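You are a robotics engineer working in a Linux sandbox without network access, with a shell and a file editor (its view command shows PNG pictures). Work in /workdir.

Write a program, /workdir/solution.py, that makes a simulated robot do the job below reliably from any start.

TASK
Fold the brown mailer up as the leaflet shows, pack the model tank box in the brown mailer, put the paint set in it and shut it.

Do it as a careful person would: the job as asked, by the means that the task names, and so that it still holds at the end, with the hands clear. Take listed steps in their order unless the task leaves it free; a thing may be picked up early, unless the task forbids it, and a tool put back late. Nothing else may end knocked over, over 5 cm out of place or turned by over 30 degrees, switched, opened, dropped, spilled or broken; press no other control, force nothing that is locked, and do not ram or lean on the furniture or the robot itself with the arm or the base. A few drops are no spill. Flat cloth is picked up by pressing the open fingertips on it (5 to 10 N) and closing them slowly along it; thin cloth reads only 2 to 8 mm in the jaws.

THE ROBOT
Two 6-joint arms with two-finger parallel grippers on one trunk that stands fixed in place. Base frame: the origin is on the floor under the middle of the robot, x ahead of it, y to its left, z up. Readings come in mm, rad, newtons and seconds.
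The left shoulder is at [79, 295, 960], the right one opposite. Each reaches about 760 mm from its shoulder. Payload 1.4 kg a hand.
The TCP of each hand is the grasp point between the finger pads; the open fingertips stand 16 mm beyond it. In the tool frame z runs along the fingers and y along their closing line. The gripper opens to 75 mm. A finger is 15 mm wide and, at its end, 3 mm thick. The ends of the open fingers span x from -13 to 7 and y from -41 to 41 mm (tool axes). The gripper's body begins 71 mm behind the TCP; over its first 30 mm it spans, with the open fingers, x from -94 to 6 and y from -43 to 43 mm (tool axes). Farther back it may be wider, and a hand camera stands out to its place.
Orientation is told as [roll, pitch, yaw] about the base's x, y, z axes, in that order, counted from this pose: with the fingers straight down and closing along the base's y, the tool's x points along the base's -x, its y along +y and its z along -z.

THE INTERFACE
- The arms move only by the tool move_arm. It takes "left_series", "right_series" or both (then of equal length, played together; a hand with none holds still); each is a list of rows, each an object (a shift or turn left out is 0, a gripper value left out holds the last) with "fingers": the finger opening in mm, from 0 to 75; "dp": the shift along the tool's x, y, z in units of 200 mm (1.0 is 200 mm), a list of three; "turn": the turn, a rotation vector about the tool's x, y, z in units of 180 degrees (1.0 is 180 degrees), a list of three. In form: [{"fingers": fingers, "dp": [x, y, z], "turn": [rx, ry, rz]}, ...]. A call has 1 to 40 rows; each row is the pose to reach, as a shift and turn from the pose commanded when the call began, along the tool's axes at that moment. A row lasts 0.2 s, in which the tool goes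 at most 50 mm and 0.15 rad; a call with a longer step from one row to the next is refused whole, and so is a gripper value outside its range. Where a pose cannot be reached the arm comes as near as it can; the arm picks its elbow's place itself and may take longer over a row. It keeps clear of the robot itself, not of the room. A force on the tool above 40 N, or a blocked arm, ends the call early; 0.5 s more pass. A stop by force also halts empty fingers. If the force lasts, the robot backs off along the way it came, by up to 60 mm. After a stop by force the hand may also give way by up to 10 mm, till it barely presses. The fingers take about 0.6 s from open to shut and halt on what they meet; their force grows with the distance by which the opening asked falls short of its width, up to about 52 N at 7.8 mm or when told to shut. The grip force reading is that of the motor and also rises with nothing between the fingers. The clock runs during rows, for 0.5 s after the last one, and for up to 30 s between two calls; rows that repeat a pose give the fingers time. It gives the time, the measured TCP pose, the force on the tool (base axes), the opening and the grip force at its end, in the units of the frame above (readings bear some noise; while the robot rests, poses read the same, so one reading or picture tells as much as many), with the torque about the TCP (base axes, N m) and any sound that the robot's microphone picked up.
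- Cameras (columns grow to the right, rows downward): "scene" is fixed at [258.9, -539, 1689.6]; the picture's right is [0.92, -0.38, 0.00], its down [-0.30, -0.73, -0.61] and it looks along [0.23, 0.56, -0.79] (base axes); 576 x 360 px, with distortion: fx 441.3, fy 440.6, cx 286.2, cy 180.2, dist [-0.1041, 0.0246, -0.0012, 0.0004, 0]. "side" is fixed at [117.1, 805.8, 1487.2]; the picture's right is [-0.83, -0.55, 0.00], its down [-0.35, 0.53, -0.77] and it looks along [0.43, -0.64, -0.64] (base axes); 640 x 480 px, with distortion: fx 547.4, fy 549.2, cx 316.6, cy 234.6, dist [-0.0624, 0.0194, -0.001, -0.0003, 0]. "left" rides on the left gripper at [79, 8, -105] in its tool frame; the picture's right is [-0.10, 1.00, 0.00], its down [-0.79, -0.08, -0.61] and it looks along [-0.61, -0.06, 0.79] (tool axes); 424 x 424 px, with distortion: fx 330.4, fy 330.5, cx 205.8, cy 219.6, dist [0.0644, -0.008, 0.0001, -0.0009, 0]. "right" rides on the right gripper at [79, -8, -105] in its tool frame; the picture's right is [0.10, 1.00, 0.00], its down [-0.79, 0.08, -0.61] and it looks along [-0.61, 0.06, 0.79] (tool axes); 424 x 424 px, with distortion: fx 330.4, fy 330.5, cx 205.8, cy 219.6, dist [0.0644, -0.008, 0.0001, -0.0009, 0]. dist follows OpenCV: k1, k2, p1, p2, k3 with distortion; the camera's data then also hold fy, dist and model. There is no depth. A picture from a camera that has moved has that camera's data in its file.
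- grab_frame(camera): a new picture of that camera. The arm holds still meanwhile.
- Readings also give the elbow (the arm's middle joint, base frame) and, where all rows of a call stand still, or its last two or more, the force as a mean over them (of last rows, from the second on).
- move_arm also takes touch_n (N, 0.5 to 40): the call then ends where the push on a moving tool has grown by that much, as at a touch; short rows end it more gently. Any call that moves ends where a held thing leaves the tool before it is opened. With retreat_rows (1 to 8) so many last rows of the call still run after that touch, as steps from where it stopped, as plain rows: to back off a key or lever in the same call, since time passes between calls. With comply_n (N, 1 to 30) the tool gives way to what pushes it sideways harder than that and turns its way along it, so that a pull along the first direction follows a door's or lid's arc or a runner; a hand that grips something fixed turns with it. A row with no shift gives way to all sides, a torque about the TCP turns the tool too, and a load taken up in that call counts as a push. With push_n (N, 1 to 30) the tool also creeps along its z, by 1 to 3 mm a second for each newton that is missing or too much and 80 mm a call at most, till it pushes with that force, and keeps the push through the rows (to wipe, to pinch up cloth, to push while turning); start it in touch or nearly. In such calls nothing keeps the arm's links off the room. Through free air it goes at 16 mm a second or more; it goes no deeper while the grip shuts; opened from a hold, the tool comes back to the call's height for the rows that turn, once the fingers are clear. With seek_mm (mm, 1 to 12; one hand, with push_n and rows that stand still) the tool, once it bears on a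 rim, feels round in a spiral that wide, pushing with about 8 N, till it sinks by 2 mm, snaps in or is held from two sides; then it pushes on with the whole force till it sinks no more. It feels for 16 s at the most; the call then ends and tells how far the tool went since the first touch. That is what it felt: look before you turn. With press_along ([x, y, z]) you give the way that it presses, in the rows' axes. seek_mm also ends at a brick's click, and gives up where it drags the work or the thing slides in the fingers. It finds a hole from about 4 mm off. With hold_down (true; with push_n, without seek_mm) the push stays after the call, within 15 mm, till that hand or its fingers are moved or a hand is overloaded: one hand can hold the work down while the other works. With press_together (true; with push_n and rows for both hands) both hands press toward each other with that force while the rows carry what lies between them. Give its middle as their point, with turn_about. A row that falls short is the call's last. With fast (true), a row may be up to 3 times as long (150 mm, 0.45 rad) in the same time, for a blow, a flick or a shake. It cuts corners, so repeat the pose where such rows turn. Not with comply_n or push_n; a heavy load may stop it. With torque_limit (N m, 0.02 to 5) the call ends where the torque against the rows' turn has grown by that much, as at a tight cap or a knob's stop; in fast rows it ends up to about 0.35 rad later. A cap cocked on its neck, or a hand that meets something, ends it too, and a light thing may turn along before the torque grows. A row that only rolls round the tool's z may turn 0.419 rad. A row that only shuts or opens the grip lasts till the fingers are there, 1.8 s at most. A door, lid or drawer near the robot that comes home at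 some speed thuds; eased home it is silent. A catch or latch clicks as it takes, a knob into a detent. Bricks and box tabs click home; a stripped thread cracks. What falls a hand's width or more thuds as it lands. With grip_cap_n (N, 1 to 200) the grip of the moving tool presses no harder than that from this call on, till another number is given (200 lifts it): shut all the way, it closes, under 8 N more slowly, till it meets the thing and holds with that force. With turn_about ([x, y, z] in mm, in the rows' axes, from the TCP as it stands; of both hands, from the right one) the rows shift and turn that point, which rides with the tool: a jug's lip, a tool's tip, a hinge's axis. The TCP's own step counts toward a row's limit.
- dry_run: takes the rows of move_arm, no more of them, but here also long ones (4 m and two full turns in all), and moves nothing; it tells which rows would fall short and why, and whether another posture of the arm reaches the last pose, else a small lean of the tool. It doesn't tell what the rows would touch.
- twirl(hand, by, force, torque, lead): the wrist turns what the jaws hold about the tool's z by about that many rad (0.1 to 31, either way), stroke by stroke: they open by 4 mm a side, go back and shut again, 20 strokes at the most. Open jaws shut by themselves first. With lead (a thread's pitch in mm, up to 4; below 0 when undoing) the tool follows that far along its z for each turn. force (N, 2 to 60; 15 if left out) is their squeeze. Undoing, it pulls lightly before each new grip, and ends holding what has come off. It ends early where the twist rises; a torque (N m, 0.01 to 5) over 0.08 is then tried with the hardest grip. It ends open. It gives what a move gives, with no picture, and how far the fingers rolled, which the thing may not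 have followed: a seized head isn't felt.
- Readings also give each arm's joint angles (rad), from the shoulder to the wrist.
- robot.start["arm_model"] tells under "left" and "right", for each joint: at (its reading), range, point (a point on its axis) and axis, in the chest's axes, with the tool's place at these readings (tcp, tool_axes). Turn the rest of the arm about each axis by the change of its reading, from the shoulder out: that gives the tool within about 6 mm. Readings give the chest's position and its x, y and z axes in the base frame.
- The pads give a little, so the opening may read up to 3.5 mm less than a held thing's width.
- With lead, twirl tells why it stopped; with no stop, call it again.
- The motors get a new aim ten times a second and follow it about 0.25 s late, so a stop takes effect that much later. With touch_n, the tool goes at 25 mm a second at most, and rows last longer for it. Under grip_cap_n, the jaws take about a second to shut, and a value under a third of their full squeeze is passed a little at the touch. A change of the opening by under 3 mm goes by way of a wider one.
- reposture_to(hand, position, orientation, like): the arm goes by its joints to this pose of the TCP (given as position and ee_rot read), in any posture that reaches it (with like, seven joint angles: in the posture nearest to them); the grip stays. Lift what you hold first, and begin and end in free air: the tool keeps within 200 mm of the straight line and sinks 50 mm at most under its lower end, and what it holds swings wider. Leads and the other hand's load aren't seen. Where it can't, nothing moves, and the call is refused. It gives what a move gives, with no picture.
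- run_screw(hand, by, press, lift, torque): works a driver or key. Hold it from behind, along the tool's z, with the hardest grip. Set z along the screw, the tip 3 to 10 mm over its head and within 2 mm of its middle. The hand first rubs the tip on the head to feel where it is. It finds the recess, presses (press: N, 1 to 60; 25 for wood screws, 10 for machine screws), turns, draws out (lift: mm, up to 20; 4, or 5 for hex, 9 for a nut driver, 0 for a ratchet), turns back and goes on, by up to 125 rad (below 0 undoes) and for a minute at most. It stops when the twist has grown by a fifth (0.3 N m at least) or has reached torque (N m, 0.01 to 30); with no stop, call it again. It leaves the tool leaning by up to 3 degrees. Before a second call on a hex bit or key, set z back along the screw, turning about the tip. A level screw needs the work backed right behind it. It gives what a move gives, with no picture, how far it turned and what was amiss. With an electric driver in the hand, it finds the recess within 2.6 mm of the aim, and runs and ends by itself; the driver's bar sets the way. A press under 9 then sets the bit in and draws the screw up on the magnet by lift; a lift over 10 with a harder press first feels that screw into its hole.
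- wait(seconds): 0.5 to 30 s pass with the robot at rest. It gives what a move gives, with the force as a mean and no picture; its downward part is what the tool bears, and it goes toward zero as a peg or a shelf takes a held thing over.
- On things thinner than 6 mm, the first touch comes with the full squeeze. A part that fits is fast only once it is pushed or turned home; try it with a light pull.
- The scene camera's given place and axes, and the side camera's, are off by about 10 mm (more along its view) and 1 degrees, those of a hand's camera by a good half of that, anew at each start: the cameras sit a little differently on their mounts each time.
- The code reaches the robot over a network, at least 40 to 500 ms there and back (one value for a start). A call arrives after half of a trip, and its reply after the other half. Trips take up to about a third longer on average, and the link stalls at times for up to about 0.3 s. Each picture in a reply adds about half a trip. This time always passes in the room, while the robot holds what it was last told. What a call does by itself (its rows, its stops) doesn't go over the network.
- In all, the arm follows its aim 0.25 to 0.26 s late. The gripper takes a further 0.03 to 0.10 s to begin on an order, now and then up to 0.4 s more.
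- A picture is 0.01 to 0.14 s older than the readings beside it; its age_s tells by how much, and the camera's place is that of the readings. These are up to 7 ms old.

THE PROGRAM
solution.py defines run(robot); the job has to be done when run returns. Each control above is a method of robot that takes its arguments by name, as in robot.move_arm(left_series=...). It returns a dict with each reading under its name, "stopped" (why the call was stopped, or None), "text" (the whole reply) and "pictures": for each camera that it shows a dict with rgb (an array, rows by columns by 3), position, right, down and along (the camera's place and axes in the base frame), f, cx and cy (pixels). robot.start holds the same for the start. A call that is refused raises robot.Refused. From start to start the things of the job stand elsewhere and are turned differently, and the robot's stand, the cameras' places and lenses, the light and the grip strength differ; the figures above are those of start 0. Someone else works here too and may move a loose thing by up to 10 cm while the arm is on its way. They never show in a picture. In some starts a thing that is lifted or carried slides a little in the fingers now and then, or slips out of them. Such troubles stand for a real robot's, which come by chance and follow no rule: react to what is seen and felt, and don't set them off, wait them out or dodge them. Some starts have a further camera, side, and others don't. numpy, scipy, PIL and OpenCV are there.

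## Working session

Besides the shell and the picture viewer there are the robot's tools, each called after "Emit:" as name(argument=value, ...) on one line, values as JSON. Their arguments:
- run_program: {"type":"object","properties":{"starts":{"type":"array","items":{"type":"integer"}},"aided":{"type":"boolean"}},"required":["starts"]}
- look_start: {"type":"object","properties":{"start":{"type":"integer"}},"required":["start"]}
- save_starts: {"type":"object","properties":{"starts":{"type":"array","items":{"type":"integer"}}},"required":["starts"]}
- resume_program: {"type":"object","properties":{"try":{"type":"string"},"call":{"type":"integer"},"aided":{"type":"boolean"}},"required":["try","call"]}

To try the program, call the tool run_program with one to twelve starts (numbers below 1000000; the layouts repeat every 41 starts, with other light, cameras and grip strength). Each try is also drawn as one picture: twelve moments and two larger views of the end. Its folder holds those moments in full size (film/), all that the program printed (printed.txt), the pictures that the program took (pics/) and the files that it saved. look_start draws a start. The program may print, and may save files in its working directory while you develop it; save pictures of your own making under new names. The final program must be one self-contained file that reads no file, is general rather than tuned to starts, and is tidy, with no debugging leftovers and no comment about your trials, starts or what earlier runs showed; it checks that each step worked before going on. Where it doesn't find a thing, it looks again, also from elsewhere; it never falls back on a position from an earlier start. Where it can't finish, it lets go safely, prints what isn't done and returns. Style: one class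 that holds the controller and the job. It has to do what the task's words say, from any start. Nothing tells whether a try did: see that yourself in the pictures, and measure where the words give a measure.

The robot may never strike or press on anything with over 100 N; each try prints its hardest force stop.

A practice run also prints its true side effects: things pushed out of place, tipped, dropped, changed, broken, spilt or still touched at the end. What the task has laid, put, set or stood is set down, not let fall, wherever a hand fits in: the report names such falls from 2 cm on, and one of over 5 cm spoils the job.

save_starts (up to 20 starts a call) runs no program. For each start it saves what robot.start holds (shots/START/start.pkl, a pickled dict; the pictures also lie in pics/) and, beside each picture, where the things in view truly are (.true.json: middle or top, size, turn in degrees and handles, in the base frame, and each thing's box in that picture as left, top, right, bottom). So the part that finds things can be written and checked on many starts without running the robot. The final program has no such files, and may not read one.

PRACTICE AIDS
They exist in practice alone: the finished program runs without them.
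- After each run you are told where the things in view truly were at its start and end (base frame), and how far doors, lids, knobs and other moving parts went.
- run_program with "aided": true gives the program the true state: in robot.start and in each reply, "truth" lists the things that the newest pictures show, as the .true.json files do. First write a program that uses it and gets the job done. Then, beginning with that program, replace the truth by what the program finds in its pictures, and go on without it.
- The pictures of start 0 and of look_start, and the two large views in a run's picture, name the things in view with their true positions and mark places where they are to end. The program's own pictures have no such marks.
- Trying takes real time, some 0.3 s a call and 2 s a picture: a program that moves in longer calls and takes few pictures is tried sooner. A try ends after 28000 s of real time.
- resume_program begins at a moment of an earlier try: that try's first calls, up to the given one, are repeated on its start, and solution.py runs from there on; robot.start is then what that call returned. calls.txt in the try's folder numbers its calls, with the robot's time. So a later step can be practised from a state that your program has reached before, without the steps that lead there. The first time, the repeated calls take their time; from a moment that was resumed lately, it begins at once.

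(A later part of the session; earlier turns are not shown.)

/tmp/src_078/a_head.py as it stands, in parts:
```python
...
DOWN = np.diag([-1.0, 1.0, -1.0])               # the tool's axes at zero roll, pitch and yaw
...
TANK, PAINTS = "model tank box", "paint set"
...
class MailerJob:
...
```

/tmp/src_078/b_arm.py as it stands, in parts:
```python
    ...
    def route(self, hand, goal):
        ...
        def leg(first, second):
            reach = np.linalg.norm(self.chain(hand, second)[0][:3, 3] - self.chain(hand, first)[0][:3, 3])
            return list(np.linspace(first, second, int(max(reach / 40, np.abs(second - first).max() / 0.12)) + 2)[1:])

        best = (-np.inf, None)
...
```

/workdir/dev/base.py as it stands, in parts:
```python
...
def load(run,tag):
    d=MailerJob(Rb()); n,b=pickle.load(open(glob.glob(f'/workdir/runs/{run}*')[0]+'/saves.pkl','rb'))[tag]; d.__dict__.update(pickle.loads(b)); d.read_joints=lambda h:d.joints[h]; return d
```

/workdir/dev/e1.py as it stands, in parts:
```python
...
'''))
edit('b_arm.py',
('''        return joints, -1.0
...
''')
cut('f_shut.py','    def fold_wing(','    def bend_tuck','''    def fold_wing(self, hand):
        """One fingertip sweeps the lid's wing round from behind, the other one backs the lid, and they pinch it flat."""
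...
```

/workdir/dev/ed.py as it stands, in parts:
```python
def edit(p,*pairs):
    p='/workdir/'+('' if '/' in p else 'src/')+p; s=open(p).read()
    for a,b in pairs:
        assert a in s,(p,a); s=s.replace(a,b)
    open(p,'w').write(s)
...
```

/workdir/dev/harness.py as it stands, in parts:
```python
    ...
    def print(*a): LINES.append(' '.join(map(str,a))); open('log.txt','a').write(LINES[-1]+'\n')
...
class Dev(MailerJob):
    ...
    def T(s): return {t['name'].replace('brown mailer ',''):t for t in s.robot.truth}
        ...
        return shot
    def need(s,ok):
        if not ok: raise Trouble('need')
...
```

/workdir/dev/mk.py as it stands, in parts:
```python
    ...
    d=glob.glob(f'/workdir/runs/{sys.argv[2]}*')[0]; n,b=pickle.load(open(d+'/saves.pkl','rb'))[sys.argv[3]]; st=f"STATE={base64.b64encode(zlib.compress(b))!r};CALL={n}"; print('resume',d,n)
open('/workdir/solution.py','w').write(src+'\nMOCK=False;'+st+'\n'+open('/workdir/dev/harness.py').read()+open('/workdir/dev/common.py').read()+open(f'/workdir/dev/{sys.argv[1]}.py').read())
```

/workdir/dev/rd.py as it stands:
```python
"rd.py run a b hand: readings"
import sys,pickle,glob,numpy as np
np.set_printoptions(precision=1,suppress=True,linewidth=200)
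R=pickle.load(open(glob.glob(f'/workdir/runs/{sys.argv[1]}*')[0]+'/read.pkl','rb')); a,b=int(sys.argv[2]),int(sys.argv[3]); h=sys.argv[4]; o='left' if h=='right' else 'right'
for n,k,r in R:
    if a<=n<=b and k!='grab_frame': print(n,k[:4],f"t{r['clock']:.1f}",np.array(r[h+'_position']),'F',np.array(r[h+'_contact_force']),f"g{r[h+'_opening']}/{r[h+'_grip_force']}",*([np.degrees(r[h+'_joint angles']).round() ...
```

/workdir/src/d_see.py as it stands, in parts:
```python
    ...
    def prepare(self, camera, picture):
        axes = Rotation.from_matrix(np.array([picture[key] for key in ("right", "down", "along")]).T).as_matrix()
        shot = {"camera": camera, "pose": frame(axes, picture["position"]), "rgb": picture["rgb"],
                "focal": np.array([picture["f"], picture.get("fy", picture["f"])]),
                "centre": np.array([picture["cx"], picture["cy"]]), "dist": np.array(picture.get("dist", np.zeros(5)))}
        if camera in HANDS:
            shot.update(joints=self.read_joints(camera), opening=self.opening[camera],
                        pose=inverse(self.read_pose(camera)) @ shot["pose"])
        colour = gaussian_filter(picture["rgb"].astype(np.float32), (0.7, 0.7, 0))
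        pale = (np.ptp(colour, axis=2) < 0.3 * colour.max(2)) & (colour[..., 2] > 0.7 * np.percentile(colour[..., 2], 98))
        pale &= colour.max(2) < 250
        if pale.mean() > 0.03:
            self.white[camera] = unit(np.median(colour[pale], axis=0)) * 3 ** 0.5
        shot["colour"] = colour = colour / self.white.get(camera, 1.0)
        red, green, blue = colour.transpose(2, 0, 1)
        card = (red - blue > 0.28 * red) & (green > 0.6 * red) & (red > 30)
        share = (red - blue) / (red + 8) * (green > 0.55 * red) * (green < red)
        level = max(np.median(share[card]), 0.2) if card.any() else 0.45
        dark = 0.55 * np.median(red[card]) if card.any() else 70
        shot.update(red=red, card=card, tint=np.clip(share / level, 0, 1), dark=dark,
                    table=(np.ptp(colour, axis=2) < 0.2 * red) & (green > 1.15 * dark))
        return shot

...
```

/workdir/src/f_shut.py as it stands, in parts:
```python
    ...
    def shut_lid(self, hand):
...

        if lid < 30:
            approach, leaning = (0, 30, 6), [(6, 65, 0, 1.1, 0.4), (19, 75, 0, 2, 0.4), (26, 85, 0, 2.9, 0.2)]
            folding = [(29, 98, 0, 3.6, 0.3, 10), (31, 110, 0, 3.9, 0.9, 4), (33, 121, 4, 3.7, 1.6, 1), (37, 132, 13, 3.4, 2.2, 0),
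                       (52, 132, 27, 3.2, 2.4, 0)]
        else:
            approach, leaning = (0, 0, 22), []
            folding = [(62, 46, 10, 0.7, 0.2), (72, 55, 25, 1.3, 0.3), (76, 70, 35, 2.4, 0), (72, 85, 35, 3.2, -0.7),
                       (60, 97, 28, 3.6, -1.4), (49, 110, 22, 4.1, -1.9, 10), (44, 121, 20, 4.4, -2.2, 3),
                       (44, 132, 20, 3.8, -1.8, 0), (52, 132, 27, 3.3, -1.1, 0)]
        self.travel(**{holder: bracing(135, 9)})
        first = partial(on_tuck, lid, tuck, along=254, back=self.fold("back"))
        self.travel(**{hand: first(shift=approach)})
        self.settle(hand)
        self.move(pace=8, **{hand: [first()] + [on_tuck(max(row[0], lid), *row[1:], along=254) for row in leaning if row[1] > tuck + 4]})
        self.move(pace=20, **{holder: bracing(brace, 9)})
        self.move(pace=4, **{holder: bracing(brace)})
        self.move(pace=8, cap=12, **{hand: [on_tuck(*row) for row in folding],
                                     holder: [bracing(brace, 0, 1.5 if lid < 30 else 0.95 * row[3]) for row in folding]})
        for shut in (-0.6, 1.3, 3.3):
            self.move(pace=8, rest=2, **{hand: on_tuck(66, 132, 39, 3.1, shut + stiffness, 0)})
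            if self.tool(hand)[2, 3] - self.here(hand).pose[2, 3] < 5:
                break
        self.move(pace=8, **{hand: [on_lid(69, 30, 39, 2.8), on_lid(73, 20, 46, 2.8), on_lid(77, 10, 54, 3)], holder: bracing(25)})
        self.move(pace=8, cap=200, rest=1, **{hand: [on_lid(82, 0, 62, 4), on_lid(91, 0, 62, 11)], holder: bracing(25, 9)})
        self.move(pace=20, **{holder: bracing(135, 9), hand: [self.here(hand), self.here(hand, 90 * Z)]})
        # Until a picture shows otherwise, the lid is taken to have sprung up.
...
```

```bash
cd /workdir; cat runs/082_start169/log.txt | cut -c1-200 | head -60
```

```text
  reposture 445
== shut the lid 445
[448 t797] shut l q48
  land hold_side rise3 l(78,-32,70) m(-1,2,-3) F(-1,2,9) g20.0/0 [110.  13. -58.]
[454 t806] shut r q69 lid=-1 tuck=1
[465 t824] shut r q61 e(4,2,-0) lid=-2 tuck=51
[479 t854] shut r q75 e(6,6,-1) lid=52 tuck=42
[485 t861] shut_lid:1541.1 r(-17,-41,120) m(-0,0,-1) F(2,-0,2) g62.1/0 front=91 back=91 lid=53 tuck=46 lo=90 lt=87 li=92 lw=92 rfe=90 ro=90 rt=84 ri=95 rw=91 x=400 y=-102 yaw=-95
[487 t863] shut_lid:1542.1 l(2,79,55) m(-1,0,1) F(4,-7,0) g25.9/0 
[489 t865] shut_lid:1543.1 l(3,69,49) m(1,-1,-4) F(-3,4,-1) g25.9/0 
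[491 t867] shut_lid:1544.3 r(-15,-45,72) m(1,-1,-1) F(1,-2,3) g62.2/1 l(3,66,51) m(1,-4,-2) F(-2,5,-2) g25.9/0 lid=78 tuck=76
[493 t870] shut_lid:1544.6 r(-12,-22,97) m(4,-5,-6) F(2,-7,1) g53.3/2 l(1,69,53) m(-1,-2,-0) F(1,3,-1) g25.6/0 lid=58 tuck=101 x=406 y=-104
[495 t871] shut_lid:1544.9 r(-13,-19,89) m(4,-6,-5) F(0,-3,1) g41.1/2 l(3,69,53) m(1,-1,-1) F(-0,4,-0) g25.7/0 lid=62 tuck=122 lfe=90
[497 t873] shut_lid:1547.1 r(-13,-18,76) m(4,1,-2) F(0,-2,2) g33.1/2 lid=72 tuck=135 yaw=-93
[499 t875] shut_lid:1550.3 r(-14,-36,71) m(2,1,-4) F(1,-1,2) g53.9/0 l(23,72,50) m(0,1,-3) F(-2,3,-2) g26.0/0 front=83 lid=79 tuck=96 x=401
[501 t877] shut_lid:1551.2 r(-12,-45,62) m(5,-1,-2) F(1,-1,17) g61.9/0 l(22,82,57) m(-1,2,4) F(2,-4,1) g26.0/0 lid=91 tuck=88 x=394
[503 t880] shut_lid:1552.2 l(134,77,50) m(1,-2,-3) F(-0,3,-0) g26.0/0 r(-15,-43,154) m(2,1,0) F(-1,3,-0) g61.9/0 
[505 t883] shut r q86 lid=91 tuck=88
[511 t893] shut r q84 lid=91 tuck=88
[517 t904] end front=83 back=91 lid=91 tuck=88 lfe=89 lt=87 li=92 lw=92 rfe=89 ro=90 rt=84 ri=95 rw=91 x=394 y=-104 yaw=-92
```

```bash
cd /workdir; for r in 078_start169 072_start138 072_start142 078_start187 078_start200; do echo $r; sed -n '/== pack the model/,/== pack the paint/p' runs/$r/log.txt | cut -c1-150; done; python dev/rd.py 078_start169 290 312 left
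```

```text
078_start169
== pack the model tank box 272
[289 t549] pack l q76
[291] find_thing l model r0.8 at [347. 281.] e[4. 4. 0.] -1 tilt0
[299] in hand [-0.1  0.  -1.1] 1.0 model r4.3 at [346. 282.] e[ 6.  4. -1.] -2 tilt0
[302] in hand [-1.3  0.   1.4] -0.0 model r3.6 at [ 385. -102.] e[-3. -3.  3.] -2 tilt0
[310 t588] pack l q68
[312] lies_inside l model r4.0 at [ 396. -120.] e[  9. -20.   0.] 1 tilt0
== pack the paint set 312
072_start138
== pack the model tank box 274
[289 t552] pack l q73
[291] find_thing l model r0.4 at [324. 347.] e[-10.   2.   0.] 1 tilt0
[300] in hand [ 1.  -0.  -3.6] 2.0 model r3.4 at [325. 350.] e[-10.   5.  -1.] 1 tilt0
[303] in hand [ 0.5  0.  -2.6] 2.0 model r3.6 at [388. -35.] e[ 1. -2.  0.] 1 tilt1
[311 t594] pack l q66
[313] lies_inside l model r1.3 at [391. -32.] e[3. 0. 0.] 1 tilt0
== pack the paint set 313
072_start142
== pack the model tank box 279
[297 t638] pack l q71
[299] find_thing l model r0.4 at [320. 287.] e[5. 4. 0.] -1 tilt0
[307] in hand [-3.7 -0.  -1.7] -3.0 model r4.6 at [320. 286.] e[ 7.  2. -2.] -2 tilt0
[309] in hand [ -2.8   0.  -10. ] -12.0 model r1.9 at [ 390. -102.] e[ -0.  -1. -10.] -1 tilt1
[317 t676] pack l q67 e(-1,-5,-1)
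[319] lies_inside l model r3.9 at [ 401. -117.] e[ 13. -21.   0.] -5 tilt0
== pack the paint set 319
078_start187
== pack the model tank box 257
[275 t539] pack l q75
[277] find_thing l model r0.4 at [506. 154.] e[-9.  6.  0.] 1 tilt0
  pull model [447. 204.]
  land pull_thing rise0 l(166,241,23) m(-0,2,-0) F(-2,2,4) g14.4/0 [89. 23. -1.]
[286] find_thing l model r0.7 at [447. 202.] e[-10.   4.   0.] 1 tilt0
[292] in hand [-0.8  0.   3.7] -0.0 model r1.2 at [445. 202.] e[-11.   4.   1.] 1 tilt0
[294] in hand [-0.3  0.   4.4] -1.0 model r1.2 at [ 384. -109.] e[-1.  0.  3.] 1 tilt0
[302 t585] pack l q69
[304] lies_inside l model r4.2 at [ 397. -131.] e[ 13. -23.   0.] 0 tilt0
== pack the paint set 304
078_start200
== pack the model tank box 288
[306 t634] pack l q76 e(1,-3,-3)
[308] find_thing l model r1.6 at [462. 333.] e[15. -1.  0.] -4 tilt0
[315] in hand [3.5 0.  0. ] -0.0 model r0.7 at [462. 336.] e[16.  1. -2.] -3 tilt0
[317] in hand [0.5 0.  4. ] -1.0 model r2.2 at [ 382. -105.] e[-1.  1.  4.] -3 tilt1
[325 t673] pack l q66 e(1,-3,-3)
[327] lies_inside l model r4.0 at [ 396. -121.] e[  9. -17.   0.] -2 tilt0
== pack the paint set 327
290 move t553.2 [288.  268.3 879.4] F [-0.2 -0.7  1.4] g74.5/0.2 | o [ 310.4 -294.4  943.7] 
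292 move t557.3 [355.7 280.8 813.9] F [-1.9  0.4  0.5] g74.5/0.0 | o [ 310.4 -294.4  943.8] 
293 move t558.3 [354.5 281.5 792.1] F [-0.1  0.5  1.1] g74.5/0.1 | o [ 310.4 -294.4  943.8] 
294 move t559.1 [354.2 281.8 792.3] F [ 2.1 -1.2 -0.8] g74.5/0.0 | o [ 310.4 -294.4  943.8] 
295 move t559.9 [354.9 283.3 793.5] F [-3.6 -0.4  1.2] g74.5/0.1 | o [ 310.4 -294.4  943.8] 
296 move t561.4 [354.1 282.  766.9] F [-2.2  0.4  3.9] g74.5/0.0 | o [ 310.5 -294.4  943.9] 
297 move t564.6 [355.  283.  766.9] F [ 0.3 -1.5  2.5] g53.0/17.8 | o [ 310.5 -294.4  944. ] 
298 move t566.2 [354.  282.8 809.2] F [ 1.5 -0.2 -2.4] g53.0/17.8 | o [ 310.6 -294.4  944. ] 
300 move t575.6 [383.9 -89.9 881.9] F [-5.3  6.1 -0.7] g53.0/17.8 | o [ 310.7 -294.5  944.3] 
301 move t576.6 [ 396.  -105.2  852.2] F [-3.3  4.5 -1.6] g53.0/17.5 | o [ 310.7 -294.5  944.3] 
303 move t577.7 [ 397.9 -107.4  844.9] F [ 0.  -1.2  0.9] g53.0/17.3 | o [ 310.7 -294.5  944.3] 
304 move t578.5 [ 397.8 -104.8  840.4] F [ 0.4  0.4 -0.3] g53.0/16.9 | o [ 310.7 -294.5  944.3] 
305 move t579.4 [ 396.7 -106.2  839.8] F [-3.9  4.9  0.2] g53.0/17.7 | o [ 310.7 -294.5  944.3] 
306 move t582.0 [ 395.3 -105.3  774.9] F [0.1 0.7 7.8] g53.0/17.3 | o [ 310.8 -294.5  944.6] 
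307 move t583.4 [ 395.9 -105.4  775.2] F [-3.2  3.8  4.6] g62.6/0.0 | o [ 310.8 -294.5  944.6] 
308 move t585.7 [ 397.8 -107.5  845.8] F [-2.6  2.  -1.6] g63.1/0.0 | o [ 310.8 -294.5  944.7] 
309 move t587.5 [312.6 -15.4 872.3] F [ 3.8 -2.1  0.2] g75.0/0.1 | o [ 310.8 -294.5  944.7] 
311 move t590.4 [356.1  77.5 910.7] F [-2.7  2.   0.8] g75.0/0.0 | o [ 310.8 -294.6  944.8] 
```

```bash
cd /workdir; grep -rl "let fall" runs/*/*.txt | head; ls runs/078_start169; sed -n 1,3p runs/078_start169/calls.txt | cut -c1-200; python dev/rd.py 072_start138 296 311 left; python dev/rd.py 072_start142 303 317 left;  python dev/rd.py 078_start187 290 302 left; python dev/rd.py 079_start169 290 312 left
```

```text
calls.txt
film
film.png
log.pkl
log.txt
pics
printed.txt
read.pkl
saves.pkl
solution.py
1 3.5 s move_arm
2 3.7 s grab_frame
3 3.9 s grab_frame
296 move t564.6 [331.1 341.1 768.7] F [ 0.1  0.2 -0.9] g75.0/0.0 | o [ 294.  -310.7  946.5] 
297 move t565.4 [335.3 341.  771.3] F [ 0.6 -0.9 -1.9] g75.0/0.1 | o [ 294.  -310.7  946.5] 
298 move t568.5 [335.6 342.7 771.9] F [ 1.4 -0.3 -0.9] g52.8/17.6 | o [ 294.1 -310.7  946.6] 
299 move t570.6 [333.5 342.2 811.9] F [ 1.  -0.3 -2.6] g52.8/17.1 | o [ 294.2 -310.7  946.6] 
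301 move t580.3 [338.7   0.4 927.9] F [-2.3  2.  -1.2] g52.8/17.7 | o [ 294.4 -310.8  946.8] 
302 move t581.8 [383.5 -48.4 853. ] F [-2.9  2.9 -0.4] g52.8/17.4 | o [ 294.4 -310.8  946.9] 
304 move t582.8 [383.2 -48.7 843.8] F [0.  0.9 1.2] g52.8/17.1 | o [ 294.4 -310.7  946.9] 
305 move t583.6 [382.5 -47.9 842.4] F [-2.2  3.5 -1.1] g52.8/17.1 | o [ 294.5 -310.8  946.9] 
306 move t584.4 [386.7 -52.6 849.3] F [ 4.2 -4.  -1. ] g52.8/17.3 | o [ 294.5 -310.8  946.9] 
307 move t587.5 [382.2 -49.2 778. ] F [-2.2  2.1  7.1] g52.8/18.2 | o [ 294.5 -310.8  947. ] 
308 move t589.8 [382.5 -49.3 779.3] F [ 0.2  0.6 -0.4] g62.8/0.0 | o [ 294.6 -310.6  947.2] 
309 move t592.0 [384.4 -50.5 848.6] F [-0.6  0.8 -1.3] g62.9/0.0 | o [ 294.6 -310.6  947.3] 
310 move t593.8 [298.1  38.6 876. ] F [ 2.4 -1.8  0.2] g74.8/0.1 | o [ 294.6 -310.6  947.3] 
303 move t650.3 [325.  292.  796.8] F [ 3.4 -1.  -1.7] g75.1/0.0 | o [ 315.5 -295.3  943. ] 
304 move t652.0 [322.9 291.3 770.1] F [-1.1  0.2  2.2] g75.1/0.0 | o [ 315.5 -295.3  943.1] 
305 move t654.8 [322.9 291.4 769.8] F [-1.3 -0.4  0.1] g52.7/19.5 | o [ 315.6 -295.3  943.1] 
306 move t656.7 [323.6 292.4 811.7] F [ 0.4 -0.4 -2.5] g52.7/19.6 | o [ 315.6 -295.4  943.2] 
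308 move t663.3 [ 396.9 -102.5  852.1] F [-5.2  5.3 -1.2] g52.7/19.8 | o [ 315.7 -295.3  943.3] 
310 move t665.2 [393.7 -94.  851.8] F [ 6.2 -5.8 -0.6] g52.7/19.9 | o [ 315.6 -295.4  943.3] 
311 move t666.4 [393.2 -93.8 855.3] F [ 1.  -1.3 -1.6] g52.7/20.1 | o [ 315.6 -295.6  943.3] 
312 move t667.5 [394.6 -96.9 860. ] F [ 4.  -3.5 -1.8] g52.7/19.8 | o [ 315.6 -295.6  943.3] 
313 move t670.3 [391.4 -95.  784.7] F [0.2 0.3 4.1] g52.7/20.0 | o [ 315.6 -295.6  943.3] 
314 move t672.0 [389.2 -92.5 778.1] F [-0.3  0.   1.7] g62.8/0.1 | o [ 315.6 -295.6  943.4] 
315 move t674.6 [391.6 -95.5 860.1] F [-2.1  2.8 -2.1] g62.8/0.2 | o [ 315.6 -295.6  943.4] 
316 move t676.5 [312.1 -10.6 876.3] F [ 2.7 -1.9  0.9] g74.8/0.0 | o [ 315.6 -295.6  943.4] 
290 move t565.9 [454.3 186.1 769.2] F [-1.4  0.   2.2] g53.0/18.7 | o [ 295.6 -309.4  942.9] 
291 move t567.6 [454.8 186.6 809.9] F [ 0.1  0.4 -2.3] g53.0/19.0 | o [ 295.6 -309.5  943. ] 
293 move t573.5 [ 377.8 -127.9  852.9] F [-3.5  4.3 -0.8] g53.0/18.8 | o [ 295.7 -309.5  943.1] 
295 move t574.8 [ 377.1 -126.1  840. ] F [ 1.4 -1.5 -0.4] g53.0/18.7 | o [ 295.7 -309.5  943.1] 
296 move t575.9 [ 380.4 -128.3  843.6] F [ 0.7  0.2 -1.2] g53.0/18.9 | o [ 295.7 -309.5  943.1] 
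297 move t576.7 [ 379.1 -127.9  844.7] F [ 1.  -2.2 -1.7] g53.0/18.7 | o [ 295.7 -309.5  943.1] 
298 move t579.5 [ 377.4 -125.8  775.5] F [ 0.7 -1.2  6.2] g53.0/18.5 | o [ 295.9 -309.6  943.1] 
299 move t580.9 [ 376.9 -126.4  775.5] F [-1.7  2.7  4.7] g62.7/0.0 | o [ 295.9 -309.6  943.1] 
300 move t583.2 [ 379.1 -126.7  846.1] F [-3.2  3.8 -1.9] g62.9/0.1 | o [ 295.9 -309.6  943.1] 
301 move t585.2 [297.7 -30.8 875.3] F [ 1.9 -2.   0.7] g75.1/0.0 | o [ 295.9 -309.6  943.1] 
291 move t553.0 [288.3 270.4 879.3] F [-0.5 -0.9  0.4] g74.6/0.0 | o [ 310.8 -294.3  943.5] 
293 move t556.9 [356.  281.  813.1] F [-2.7  0.9  1. ] g74.6/0.0 | o [ 310.9 -294.3  943.6] 
294 move t557.9 [354.6 281.7 793.6] F [ 0.3 -1.6  0.7] g74.6/0.1 | o [ 311.  -294.3  943.6] 
295 move t559.3 [353.3 281.8 767. ] F [ 0.7 -1.   3.8] g74.6/0.0 | o [ 311.  -294.3  943.7] 
296 move t562.5 [353.  282.  766.9] F [-0.6  0.4  3.4] g52.7/17.4 | o [ 311.1 -294.3  943.7] 
297 move t564.1 [353.5 282.  808.1] F [-0.9 -0.1 -2.3] g52.7/17.4 | o [ 311.1 -294.3  943.8] 
299 move t573.4 [384.2 -90.  882.3] F [-3.6  4.2 -1.2] g52.7/17.0 | o [ 311.2 -294.2  944.3] 
300 move t574.4 [ 396.8 -104.   855. ] F [-3.9  3.7 -0.8] g52.7/17.5 | o [ 311.2 -294.2  944.3] 
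302 move t575.5 [ 399.  -107.7  843.5] F [-5.7  7.1 -0.5] g52.7/17.5 | o [ 311.2 -294.2  944.3] 
303 move t576.3 [ 400.9 -106.1  841.4] F [-3.3  3.4 -0.7] g52.7/17.3 | o [ 311.2 -294.2  944.4] 
304 move t577.1 [ 397.1 -105.1  838.4] F [-0.4  0.6 -0.4] g52.7/17.6 | o [ 311.3 -294.2  944.4] 
305 move t579.7 [ 398.1 -105.9  775.1] F [ 1.6 -1.8  6.8] g52.7/17.1 | o [ 311.3 -294.2  944.4] 
306 move t581.1 [ 398.6 -106.   774.9] F [-0.6  0.6  5.5] g62.9/0.0 | o [ 311.3 -294.2  944.4] 
307 move t583.3 [ 399.6 -106.1  844.7] F [-3.7  4.4 -1. ] g62.9/0.1 | o [ 311.4 -294.2  944.5] 
308 move t585.2 [313.6 -15.1 872.4] F [ 1.3 -2.1  0. ] g74.9/0.1 | o [ 311.4 -294.2  944.5] 
310 move t587.9 [361.1  77.2 913.6] F [ 0.3 -0.1  1.6] g74.9/0.1 | o [ 311.4 -294.2  944.6] 
312 move t589.2 [361.1  77.3 913.5] F [-0.4  0.2  2.3] g74.9/0.0 | o [ 311.4 -294.2  944.6] 
```

```bash
cd /workdir; cat > /tmp/pp.py <<'EOF'
import sys; sys.path.insert(0,'/workdir/dev'); from base import *
for run in sorted(glob.glob('/workdir/runs/07[289]_*')+glob.glob('/workdir/runs/080_*')):
    try: R=pickle.load(open(run+'/read.pkl','rb')); L,am=pickle.load(open(run+'/log.pkl','rb'))
    except Exception as e: continue
    M=[(n,r) for n,k,r in R if 'left_opening' in r and k!='grab_frame']
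    held=[i for i,(n,r) in enumerate(M) if 49<r['left_opening']<56 and r['left_grip_force']>12 and n>230]
    if not held: continue
    a,b=held[0],held[-1]; rot=lambda r:Rotation.from_euler('xyz',r['left_ee_rot']).as_matrix()@DOWN
    pit=lambda r:np.degrees(np.arccos(-rot(r)[2,2]))
    r0,r1=M[a][1],M[b][1]
    tr=[l for l in L if l['n']>M[a][0]]; T=lambda l,n:next((t for t in l['truth'] if t['name']==n),None)
    m=[T(l,'brown mailer') for l in tr[:3]]; t=[T(l,TANK) for l in tr[:4]]
    f=lambda t:'-' if t is None else f"({t['centre'][0]:.0f},{t['centre'][1]:.0f},{t['centre'][2]:.0f},{t['yaw']:.0f})"
    print(run[-12:],'*' if run[-12:] in('078_start169','072_start138','072_start142') else ' ',f"pitch {pit(r0):.0f}/{pit(r1):.0f} dz{r1['left_position'][2]-r0['left_position'][2]:.0f} Fz{r1['left_contact_force'][2]:.0f} g{r1['left_grip_force']:.0f} T{M[b][1]['clock']-M[a][1]['clock']:.0f} low{M[b][1]['clock']-M[b-1][1]['clock']:.1f} j7 {np.degrees(r0['left_joint angles'][6]):.0f}/{np.degrees(r1['left_joint angles'][6]):.0f}",'M',f(m[1]),f(m[2]),'T',f(t[1]),f(t[2]),f(t[3]))
EOF
python /tmp/pp.py
```

```text
072_start124   pitch 16/14 dz-34 Fz5 g19 T12 low2.6 j7 37/-8 M (373,38,751,-47) (374,38,751,-47) T (370,40,846,132) (372,44,763,132) (372,44,763,132)
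072_start125   pitch 17/17 dz7 Fz4 g19 T17 low2.9 j7 30/-7 M (379,-82,751,-57) (379,-82,751,-57) T (375,-89,844,121) (377,-83,763,122) (377,-83,763,122)
072_start126   pitch 21/20 dz5 Fz6 g18 T16 low2.7 j7 22/-7 M (389,-73,751,-57) (389,-73,751,-57) T (389,-75,839,122) (388,-73,763,122) (388,-73,763,122)
072_start127   pitch 20/20 dz6 Fz4 g19 T15 low2.6 j7 69/-9 M (387,-48,751,-55) (386,-49,751,-55) T (386,-46,842,-56) (386,-45,763,-55) (386,-45,763,-55)
072_start130   pitch 17/17 dz2 Fz6 g17 T14 low2.8 j7 -35/-16 M (375,112,751,-47) (377,112,751,-46) T (375,114,843,-45) (376,117,763,-44) (376,117,763,-44)
072_start131   pitch 19/15 dz10 Fz5 g18 T16 low2.7 j7 81/-9 M (381,1,751,-51) (381,1,751,-51) T (382,0,840,129) (377,6,763,129) (377,6,763,129)
072_start132   pitch 23/22 dz1 Fz8 g20 T16 low2.9 j7 4/-16 M (416,90,751,-49) (418,90,751,-49) T (416,91,842,132) (417,94,763,132) (417,94,763,132)
072_start133   pitch 19/16 dz4 Fz6 g18 T15 low2.7 j7 39/-7 M (378,-20,751,-52) (378,-20,751,-52) T (375,-21,844,-53) (377,-18,763,-53) (377,-18,763,-53)
072_start135   pitch 20/20 dz4 Fz6 g19 T17 low2.8 j7 70/-11 M (383,-10,751,-53) (383,-10,751,-53) T (382,-10,843,-53) (379,-7,763,-52) (379,-7,763,-52)
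072_start138 * pitch 20/21 dz6 Fz7 g18 T19 low3.1 j7 95/-8 M (385,-45,751,-56) (386,-44,751,-56) T (385,-41,838,-56) (386,-40,763,-57) (386,-40,763,-57)
072_start139   pitch 21/18 dz6 Fz7 g20 T13 low2.7 j7 -5/-13 M (393,75,751,-43) (402,56,760,-41) T (393,77,839,-42) (402,67,771,-42) (402,67,771,-42)
072_start142 * pitch 20/33 dz15 Fz4 g20 T16 low2.8 j7 -76/-5 M (401,-95,751,-58) (400,-94,751,-58) T (404,-101,837,122) (400,-93,763,122) (400,-93,763,122)
078_start164   pitch 19/20 dz4 Fz6 g18 T14 low2.6 j7 54/-9 M (380,-36,751,-55) (379,-36,751,-55) T (380,-38,844,124) (377,-35,763,125) (377,-35,763,125)
078_start169 * pitch 18/21 dz8 Fz8 g17 T17 low2.6 j7 92/-7 M (401,-99,751,-58) (400,-100,751,-58) T (401,-97,840,122) (399,-98,763,122) (399,-98,763,122)
078_start177   pitch 20/20 dz6 Fz5 g19 T12 low2.6 j7 -17/-10 M (418,-90,751,-55) (416,-91,751,-54) T (412,-92,842,-55) (411,-88,763,-54) (411,-88,763,-54)
078_start178   pitch 38/35 dz3 Fz6 g20 T14 low2.8 j7 -76/-6 M (425,15,751,-45) (429,13,751,-45) T (427,18,835,-45) (427,17,763,-45) (427,17,763,-45)
078_start182   pitch 21/20 dz4 Fz4 g18 T13 low2.6 j7 59/-10 M (392,-29,751,-54) (393,-29,751,-54) T (394,-28,846,125) (392,-26,763,125) (392,-26,763,125)
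078_start185   pitch 41/44 dz2 Fz5 g17 T15 low3.4 j7 -46/-6 M (389,30,751,-48) (391,30,751,-48) T (388,38,842,-48) (386,38,763,-48) (386,38,763,-48)
078_start187   pitch 23/23 dz6 Fz6 g18 T14 low2.8 j7 -78/-10 M (382,-118,751,-61) (382,-118,751,-61) T (381,-119,840,119) (381,-118,763,119) (381,-118,763,119)
078_start190   pitch 12/12 dz5 Fz5 g19 T14 low2.6 j7 52/-10 M (391,15,751,-50) (391,16,751,-51) T (394,18,846,130) (392,21,763,129) (392,21,763,129)
078_start200   pitch 17/16 dz5 Fz6 g18 T17 low2.9 j7 49/-12 M (383,-86,751,-57) (385,-86,751,-57) T (382,-92,844,-57) (386,-89,763,-57) (386,-89,763,-57)
078_start202   pitch 17/13 dz12 Fz6 g19 T15 low2.6 j7 24/-12 M (380,15,751,-49) (380,15,751,-49) T (376,13,838,-50) (378,20,763,-50) (378,20,763,-50)
078_start203   pitch 22/22 dz2 Fz8 g18 T18 low3.3 j7 55/-11 M (397,67,751,-44) (408,45,756,-48) T (396,70,837,-43) (409,49,768,-48) (409,45,763,-49)
079_start169   pitch 18/21 dz8 Fz7 g17 T17 low2.6 j7 92/-6 M (402,-100,751,-58) (402,-100,751,-58) T (402,-98,842,122) (402,-100,763,122) (402,-100,763,122)
080_start169   pitch 22/21 dz7 Fz5 g18 T14 low3.2 j7 -94/-6 M (401,-100,751,-58) (401,-101,751,-58) T (401,-101,842,-59) (399,-98,763,-59) (399,-98,763,-59)
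```

```bash
cd /workdir; cat > /tmp/e.py <<'EOF'
import sys; sys.path.insert(0,'/workdir/dev'); from ed import *
edit('f_shut.py',('''                       (60, 97, 28, 3.6, -1.4), (49, 110, 22, 4.1, -1.9, 10), (44, 121, 20, 4.4, -2.2, 3),
                       (44, 132, 20, 3.8, -1.8, 0), (52, 132, 27, 3.3, -1.1, 0)]''',
'''                       (60, 97, 28, 3.7, -1.6), (49, 110, 22, 4.2, -2.4, 10), (44, 121, 20, 4.5, -2.7, 3),
                       (44, 132, 20, 3.9, -2.2, 0), (52, 132, 27, 3.3, -1.4, 0)]'''),('else 0.95 * row[3]','else row[3]'))
edit('d_see.py',(''' "rgb": picture["rgb"],
''','''
'''))
edit('b_arm.py',('''            return list(np.linspace(first, second, int(max(reach / 40, np.abs(second - first).max() / 0.12)) + 2)[1:])
''','''            rows = max(reach / 40, np.abs(second - first).max() / 0.12) * (1.7 if hand in self.carried else 1)
            return list(np.linspace(first, second, int(rows) + 2)[1:])
'''))
s=open('/workdir/dev/harness.py').read()
s=s.replace("    def need(s,ok):","    def prepare(s,c,p): sh=MailerJob.prepare(s,c,p); sh['rgb']=p['rgb']; return sh\n    def need(s,ok):")
open('/workdir/dev/harness.py','w').write(s)
EOF
python /tmp/e.py; grep -n '"rgb"' src/*.py; sh dev/go.sh t1; cp -r src /tmp/src_083
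```

```text
src/d_see.py:15:        colour = gaussian_filter(picture["rgb"].astype(np.float32), (0.7, 0.7, 0))
  pull model [320. 364.]
pull_thing:1352 l n5 J4:47 room16   fing  
pull_thing:1354 l n4 J4:54 room-2   fing  
pull_thing:1354 l n4 J4:54 room-2   fing  
pull_thing:1355 l n6 J4:42 room-2   fing  
pull_thing:1356 l n4 J4:42 room-1   fing  
look:1256 r n28 J5:5    fing  
roll_side:1177 l n2 J4:33 room14   fing  
roll_side:1179 l n3 J4:31 room14   fing li:3 
pick:1390 l n2 J4:40 room14   fing  
pick:1392 l n4 J4:38 room10   fing  
pick:1397 l n5 J4:38 room-2   fing  
put:1431 l n43 J5:6    fing  
carry_to:1118 r n11 J7:22    fing rw:-16,lid:-12,tuck:-8,ro:-5 | BODY rw:-16,lid:-12,tuck:-8
pick:1392 r n4 J4:37 room15  bodytable23 fing  
pick:1397 r n5 J4:37 room-2  bodytable23 fing  
shut_lid:1538 l n11 J6:36 room15   fing  
shut_lid:1543 l n6 J6:42 room17 ARM20  fing lw:-16,tuck:-14,lid:-12,li:5 | BODY lw:-16,tuck:-14,lid:-12
shut_lid:1544 l n3 J6:46 room31 ARM17  fing lw:-16,tuck:-15,lid:-12,back:-3 | BODY lw:-16,tuck:-15,lid:-12
shut_lid:1545 r n10 J4:46  ARM15  fing tuck:-11 | BODY tuck:-3
shut_lid:1545 l n10 J6:46 room36 ARM15  fing lw:-16,tuck:-14,lid:-12,back:-3 | BODY lw:-16,tuck:-14,lid:-12
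shut_lid:1551 l n6 J6:46 room36 ARM37  fing lw:-16,tuck:-14,lid:-12,back:-3 | BODY lw:-16,tuck:-14,lid:-12
shut_lid:1552 l n5 J6:46 room29 ARM31  fing tuck:-16,lw:-16,lid:-12,back:1 | BODY tuck:-16,lw:-16,lid:-12
shut_lid:1553 l n11 J6:42 room15   fing tuck:-14,lw:-11,lid:-10,back:6 | BODY tuck:-14,lw:-11,lid:-10
shut_lid:1538 l n2 J6:42 room15   fing  
shut_lid:1543 l n7 J6:43 room17 ARM30  fing li:5,lw:5 
shut_lid:1553 l n11 J6:42 room15 ARM32  fing  
let_go:1828 l n2 J6:42 room15   fing  
let_go:1829 l n3 J6:42 room14   fing  
The mailer is folded, packed and shut.
```

Emit:
run_program(starts=[205,234,211,216,222,225,227,229,230,232,233,235], aided=true)

```text
start 205: the program ran to its end; ended at 985 s after 513 calls; force stops 0; side effects: none; picture: runs/083_start205/film.png
truly, at the start (base frame, mm): brown mailer middle [451.0, -37.0, 751.0], turned -124.0 degrees; model tank box middle [397.0, 373.0, 760.0], turned -110.0 degrees; brown mailer inside top [454.0, -39.0, 753.0], turned -124.0 degrees; paint set middle [744.0, -78.0, 758.0], turned 180.0 degrees; brown mailer left front ear middle [445.0, 98.0, 751.0], turned to -0.0 degrees (shut 90.0, open 0.0); brown mailer front wall middle [384.0, 9.0, 751.0], turned to 0.0 degrees (shut 90.0, open 0.0); brown mailer left outer wall middle [518.0, 62.0, 751.0], turned to -0.0 degrees (shut 90.0, open 0.0); brown mailer left wall top middle [537.0, 90.0, 751.0], turned to -0.0 degrees (shut 90.0, open 0.0); brown mailer left inner wall middle [556.0, 117.0, 751.0], turned to -0.0 degrees (shut 90.0, open 0.0); brown mailer right inner wall middle [347.0, -190.0, 751.0], turned to -0.0 degrees (shut 90.0, open 0.0); brown mailer right front ear middle [324.0, -80.0, 751.0], turned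 to -0.0 degrees (shut 90.0, open 0.0); brown mailer left back ear middle [578.0, 7.0, 751.0], turned to 0.0 degrees (shut 90.0, open 0.0); brown mailer right wall top middle [365.0, -163.0, 751.0], turned to -0.0 degrees (shut 90.0, open 0.0); brown mailer back wall middle [519.0, -83.0, 751.0], turned to -0.0 degrees (shut 90.0, open 0.0); brown mailer right outer wall middle [384.0, -135.0, 751.0], turned to -0.0 degrees (shut 90.0, open 0.0); brown mailer right back ear middle [457.0, -171.0, 751.0], turned to 0.0 degrees (shut 90.0, open 0.0)
truly, at the end (base frame, mm): brown mailer middle [369.0, -31.0, 751.0], turned -98.0 degrees; model tank box middle [369.0, -29.0, 763.0], turned 82.0 degrees; brown mailer inside top [373.0, -32.0, 753.0], turned -98.0 degrees; paint set middle [372.0, -30.0, 782.0], turned -99.0 degrees; brown mailer right wall top middle [357.0, -115.0, 813.0], turned to 86.2 degrees (shut 90.0, open 0.0); brown mailer right outer wall middle [357.0, -119.0, 782.0], turned to 89.6 degrees (shut 90.0, open 0.0); brown mailer right front ear middle [328.0, -111.0, 781.0], turned to 89.4 degrees (shut 90.0, open 0.0); brown mailer right lid wing middle [358.0, -106.0, 791.0], turned to 92.1 degrees (shut 90.0, open 0.0); brown mailer right inner wall middle [358.0, -112.0, 783.0], turned to 93.1 degrees (shut 90.0, open 0.0); brown mailer right back ear middle [385.0, -119.0, 780.0], turned to 89.5 degrees (shut 90.0, open 0.0); brown mailer left wall top middle [381.0, 53.0, 813.0], turned to 87.5 degrees (shut 90.0, open 0.0); brown mailer left front ear middle [352.0, 57.0, 781.0], turned to 89.4 degrees (shut 90.0, open 0.0); brown mailer left outer wall middle [382.0, 57.0, 782.0], turned to 89.5 degrees (shut 90.0, open 0.0); brown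 mailer left inner wall middle [381.0, 50.0, 783.0], turned to 91.8 degrees (shut 90.0, open 0.0); brown mailer left lid wing middle [380.0, 44.0, 791.0], turned to 93.0 degrees (shut 90.0, open 0.0); brown mailer left back ear middle [409.0, 49.0, 780.0], turned to 89.5 degrees (shut 90.0, open 0.0)
truly, parts that move: brown mailer left front ear turns from 90 (shut) to 0 (open) degrees: -0 at the start, -1.3 to 167.5 on the way, 89.4 at the end; brown mailer front wall turns from 90 (shut) to 0 (open) degrees: 0 at the start, 0 to 130.1 on the way, 88.9 at the end; brown mailer left outer wall turns from 90 (shut) to 0 (open) degrees: -0 at the start, -0.1 to 90.4 on the way, 89.5 at the end; brown mailer left wall top turns from 90 (shut) to 0 (open) degrees: -0 at the start, -0.4 to 99 on the way, 87.5 at the end; brown mailer left inner wall turns from 90 (shut) to 0 (open) degrees: -0 at the start, -0.1 to 109.6 on the way, 91.8 at the end; brown mailer right inner wall turns from 90 (shut) to 0 (open) degrees: -0 at the start, -0 to 110 on the way, 93.1 at the end; brown mailer right front ear turns from 90 (shut) to 0 (open) degrees: -0 at the start, -0.1 to 167.3 on the way, 89.4 at the end; brown mailer left back ear turns from 90 (shut) to 0 (open) degrees: 0 at the start, -38.4 to 172 on the way, 89.5 at the end
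The mailer is folded, packed and shut. troubles 0

start 234: the program ran to its end; ended at 1011 s after 526 calls; force stops 0; side effects: none; picture: runs/083_start234/film.png
truly, at the start (base frame, mm): brown mailer middle [502.0, 38.0, 751.0], turned 67.0 degrees; model tank box middle [522.0, 400.0, 760.0], turned 42.0 degrees; brown mailer inside top [499.0, 40.0, 753.0], turned 67.0 degrees; paint set middle [778.0, -221.0, 758.0], turned 106.0 degrees; brown mailer right lid wing middle [391.0, 193.0, 751.0], turned to 0.0 degrees (shut 90.0, open 0.0); brown mailer left inner wall middle [431.0, -133.0, 751.0], turned to -0.0 degrees (shut 90.0, open 0.0); brown mailer tuck flap middle [282.0, 130.0, 751.0], turned to -0.0 degrees (shut 90.0, open 0.0); brown mailer left wall top middle [444.0, -103.0, 751.0], turned to -0.0 degrees (shut 90.0, open 0.0); brown mailer right back ear middle [470.0, 168.0, 751.0], turned to 0.0 degrees (shut 90.0, open 0.0); brown mailer lid middle [352.0, 101.0, 751.0], turned to -0.0 degrees (shut 90.0, open 0.0)
truly, at the end (base frame, mm): brown mailer middle [395.0, -14.0, 751.0], turned -97.0 degrees; model tank box middle [400.0, -10.0, 763.0], turned -97.0 degrees; brown mailer inside top [399.0, -15.0, 753.0], turned -97.0 degrees; paint set middle [396.0, -20.0, 782.0], turned -96.0 degrees; brown mailer right wall top middle [385.0, -99.0, 813.0], turned to 86.6 degrees (shut 90.0, open 0.0); brown mailer right front ear middle [356.0, -95.0, 781.0], turned to 89.4 degrees (shut 90.0, open 0.0); brown mailer right outer wall middle [385.0, -102.0, 782.0], turned to 89.5 degrees (shut 90.0, open 0.0); brown mailer right inner wall middle [386.0, -95.0, 783.0], turned to 92.7 degrees (shut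 90.0, open 0.0); brown mailer right lid wing middle [388.0, -90.0, 788.0], turned to 91.8 degrees (shut 90.0, open 0.0); brown mailer right back ear middle [413.0, -102.0, 780.0], turned to 89.5 degrees (shut 90.0, open 0.0); brown mailer left wall top middle [406.0, 70.0, 813.0], turned to 89.4 degrees (shut 90.0, open 0.0); brown mailer left front ear middle [376.0, 74.0, 781.0], turned to 89.4 degrees (shut 90.0, open 0.0); brown mailer left outer wall middle [406.0, 74.0, 782.0], turned to 89.5 degrees (shut 90.0, open 0.0); brown mailer left inner wall middle [405.0, 67.0, 783.0], turned to 89.9 degrees (shut 90.0, open 0.0); brown mailer left lid wing middle [406.0, 61.0, 788.0], turned to 93.2 degrees (shut 90.0, open 0.0); brown mailer left back ear middle [434.0, 67.0, 780.0], turned to 89.5 degrees (shut 90.0, open 0.0)
truly, parts that move: brown mailer right lid wing turns from 90 (shut) to 0 (open) degrees: 0 at the start, 0 to 172 on the way, 91.8 at the end; brown mailer left inner wall turns from 90 (shut) to 0 (open) degrees: -0 at the start, -0 to 110.9 on the way, 89.9 at the end; brown mailer tuck flap turns from 90 (shut) to 0 (open) degrees: -0 at the start, -0.1 to 125.5 on the way, 88.1 at the end; brown mailer left wall top turns from 90 (shut) to 0 (open) degrees: -0 at the start, -0.4 to 98.5 on the way, 89.4 at the end; brown mailer right back ear turns from 90 (shut) to 0 (open) degrees: 0 at the start, -34.9 to 172 on the way, 89.5 at the end; brown mailer lid turns from 90 (shut) to 0 (open) degrees: -0 at the start, -15.2 to 91.5 on the way, 91.4 at the end; brown mailer back wall turns from 90 (shut) to 0 (open) degrees: -0 at the start, -0.5 to 151.5 on the way, 91.2 at the end; brown mailer left outer wall turns from 90 (shut) to 0 (open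) degrees: -0 at the start, -0 to 90.4 on the way, 89.5 at the end
The mailer is folded, packed and shut. troubles 0

start 211: the program ran to its end; ended at 885 s after 481 calls; force stops 0; side effects: none; picture: runs/083_start211/film.png
truly, at the start (base frame, mm): brown mailer middle [359.0, -21.0, 751.0], turned -83.0 degrees; model tank box middle [369.0, 354.0, 760.0], turned -59.0 degrees; brown mailer inside top [363.0, -20.0, 753.0], turned -83.0 degrees; paint set middle [631.0, -86.0, 758.0], turned -169.0 degrees; brown mailer right front ear middle [292.0, -137.0, 751.0], turned to -0.0 degrees (shut 90.0, open 0.0); brown mailer left wall top middle [342.0, 131.0, 751.0], turned to -0.0 degrees (shut 90.0, open 0.0); brown mailer left inner wall middle [338.0, 164.0, 751.0], turned to -0.0 degrees (shut 90.0, open 0.0); brown mailer left outer wall middle [346.0, 97.0, 751.0], turned to 0.0 degrees (shut 90.0, open 0.0); brown mailer right outer wall middle [373.0, -139.0, 751.0], turned to 0.0 degrees (shut 90.0, open 0.0); brown mailer left front ear middle [267.0, 77.0, 751.0], turned to -0.0 degrees (shut 90.0, open 0.0); brown mailer right wall top middle [377.0, -173.0, 751.0], turned to -0.0 degrees (shut 90.0, open 0.0); brown mailer front wall middle [278.0, -30.0, 751.0], turned to 0.0 degrees (shut 90.0, open 0.0); brown mailer right inner wall middle [381.0, -206.0, 751.0], turned to -0.0 degrees (shut 90.0, open 0.0); brown mailer left back ear middle [427.0, 95.0, 751.0], turned to 0.0 degrees (shut 90.0, open 0.0); brown mailer right back ear middle [452.0, -119.0, 751.0], turned to 0.0 degrees (shut 90.0, open 0.0); brown mailer back wall middle [441.0, -12.0, 751.0], turned to -0.0 degrees (shut 90.0, open 0.0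)
truly, at the end (base frame, mm): brown mailer middle [374.0, -27.0, 751.0], turned -97.0 degrees; model tank box middle [375.0, -23.0, 763.0], turned -97.0 degrees; paint set middle [374.0, -29.0, 782.0], turned -97.0 degrees; brown mailer right wall top middle [364.0, -111.0, 813.0], turned to 85.8 degrees (shut 90.0, open 0.0); brown mailer right front ear middle [334.0, -107.0, 781.0], turned to 89.4 degrees (shut 90.0, open 0.0); brown mailer right outer wall middle [363.0, -114.0, 782.0], turned to 89.6 degrees (shut 90.0, open 0.0); brown mailer right inner wall middle [364.0, -107.0, 783.0], turned to 93.5 degrees (shut 90.0, open 0.0); brown mailer right lid wing middle [366.0, -102.0, 788.0], turned to 91.6 degrees (shut 90.0, open 0.0); brown mailer left wall top middle [385.0, 58.0, 813.0], turned to 86.5 degrees (shut 90.0, open 0.0); brown mailer left outer wall middle [386.0, 61.0, 782.0], turned to 89.6 degrees (shut 90.0, open 0.0); brown mailer left inner wall middle [385.0, 54.0, 783.0], turned to 92.8 degrees (shut 90.0, open 0.0); brown mailer left lid wing middle [385.0, 48.0, 788.0], turned to 94.3 degrees (shut 90.0, open 0.0); brown mailer lid middle [375.0, -27.0, 810.0], turned to 91.4 degrees (shut 90.0, open 0.0); brown mailer front wall middle [323.0, -20.0, 782.0], turned to 88.9 degrees (shut 90.0, open 0.0); brown mailer tuck flap middle [326.0, -20.0, 781.0], turned to 88.2 degrees (shut 90.0, open 0.0); mailer leaflet middle [591.0, 416.0, 883.0], turned -93.0 degrees
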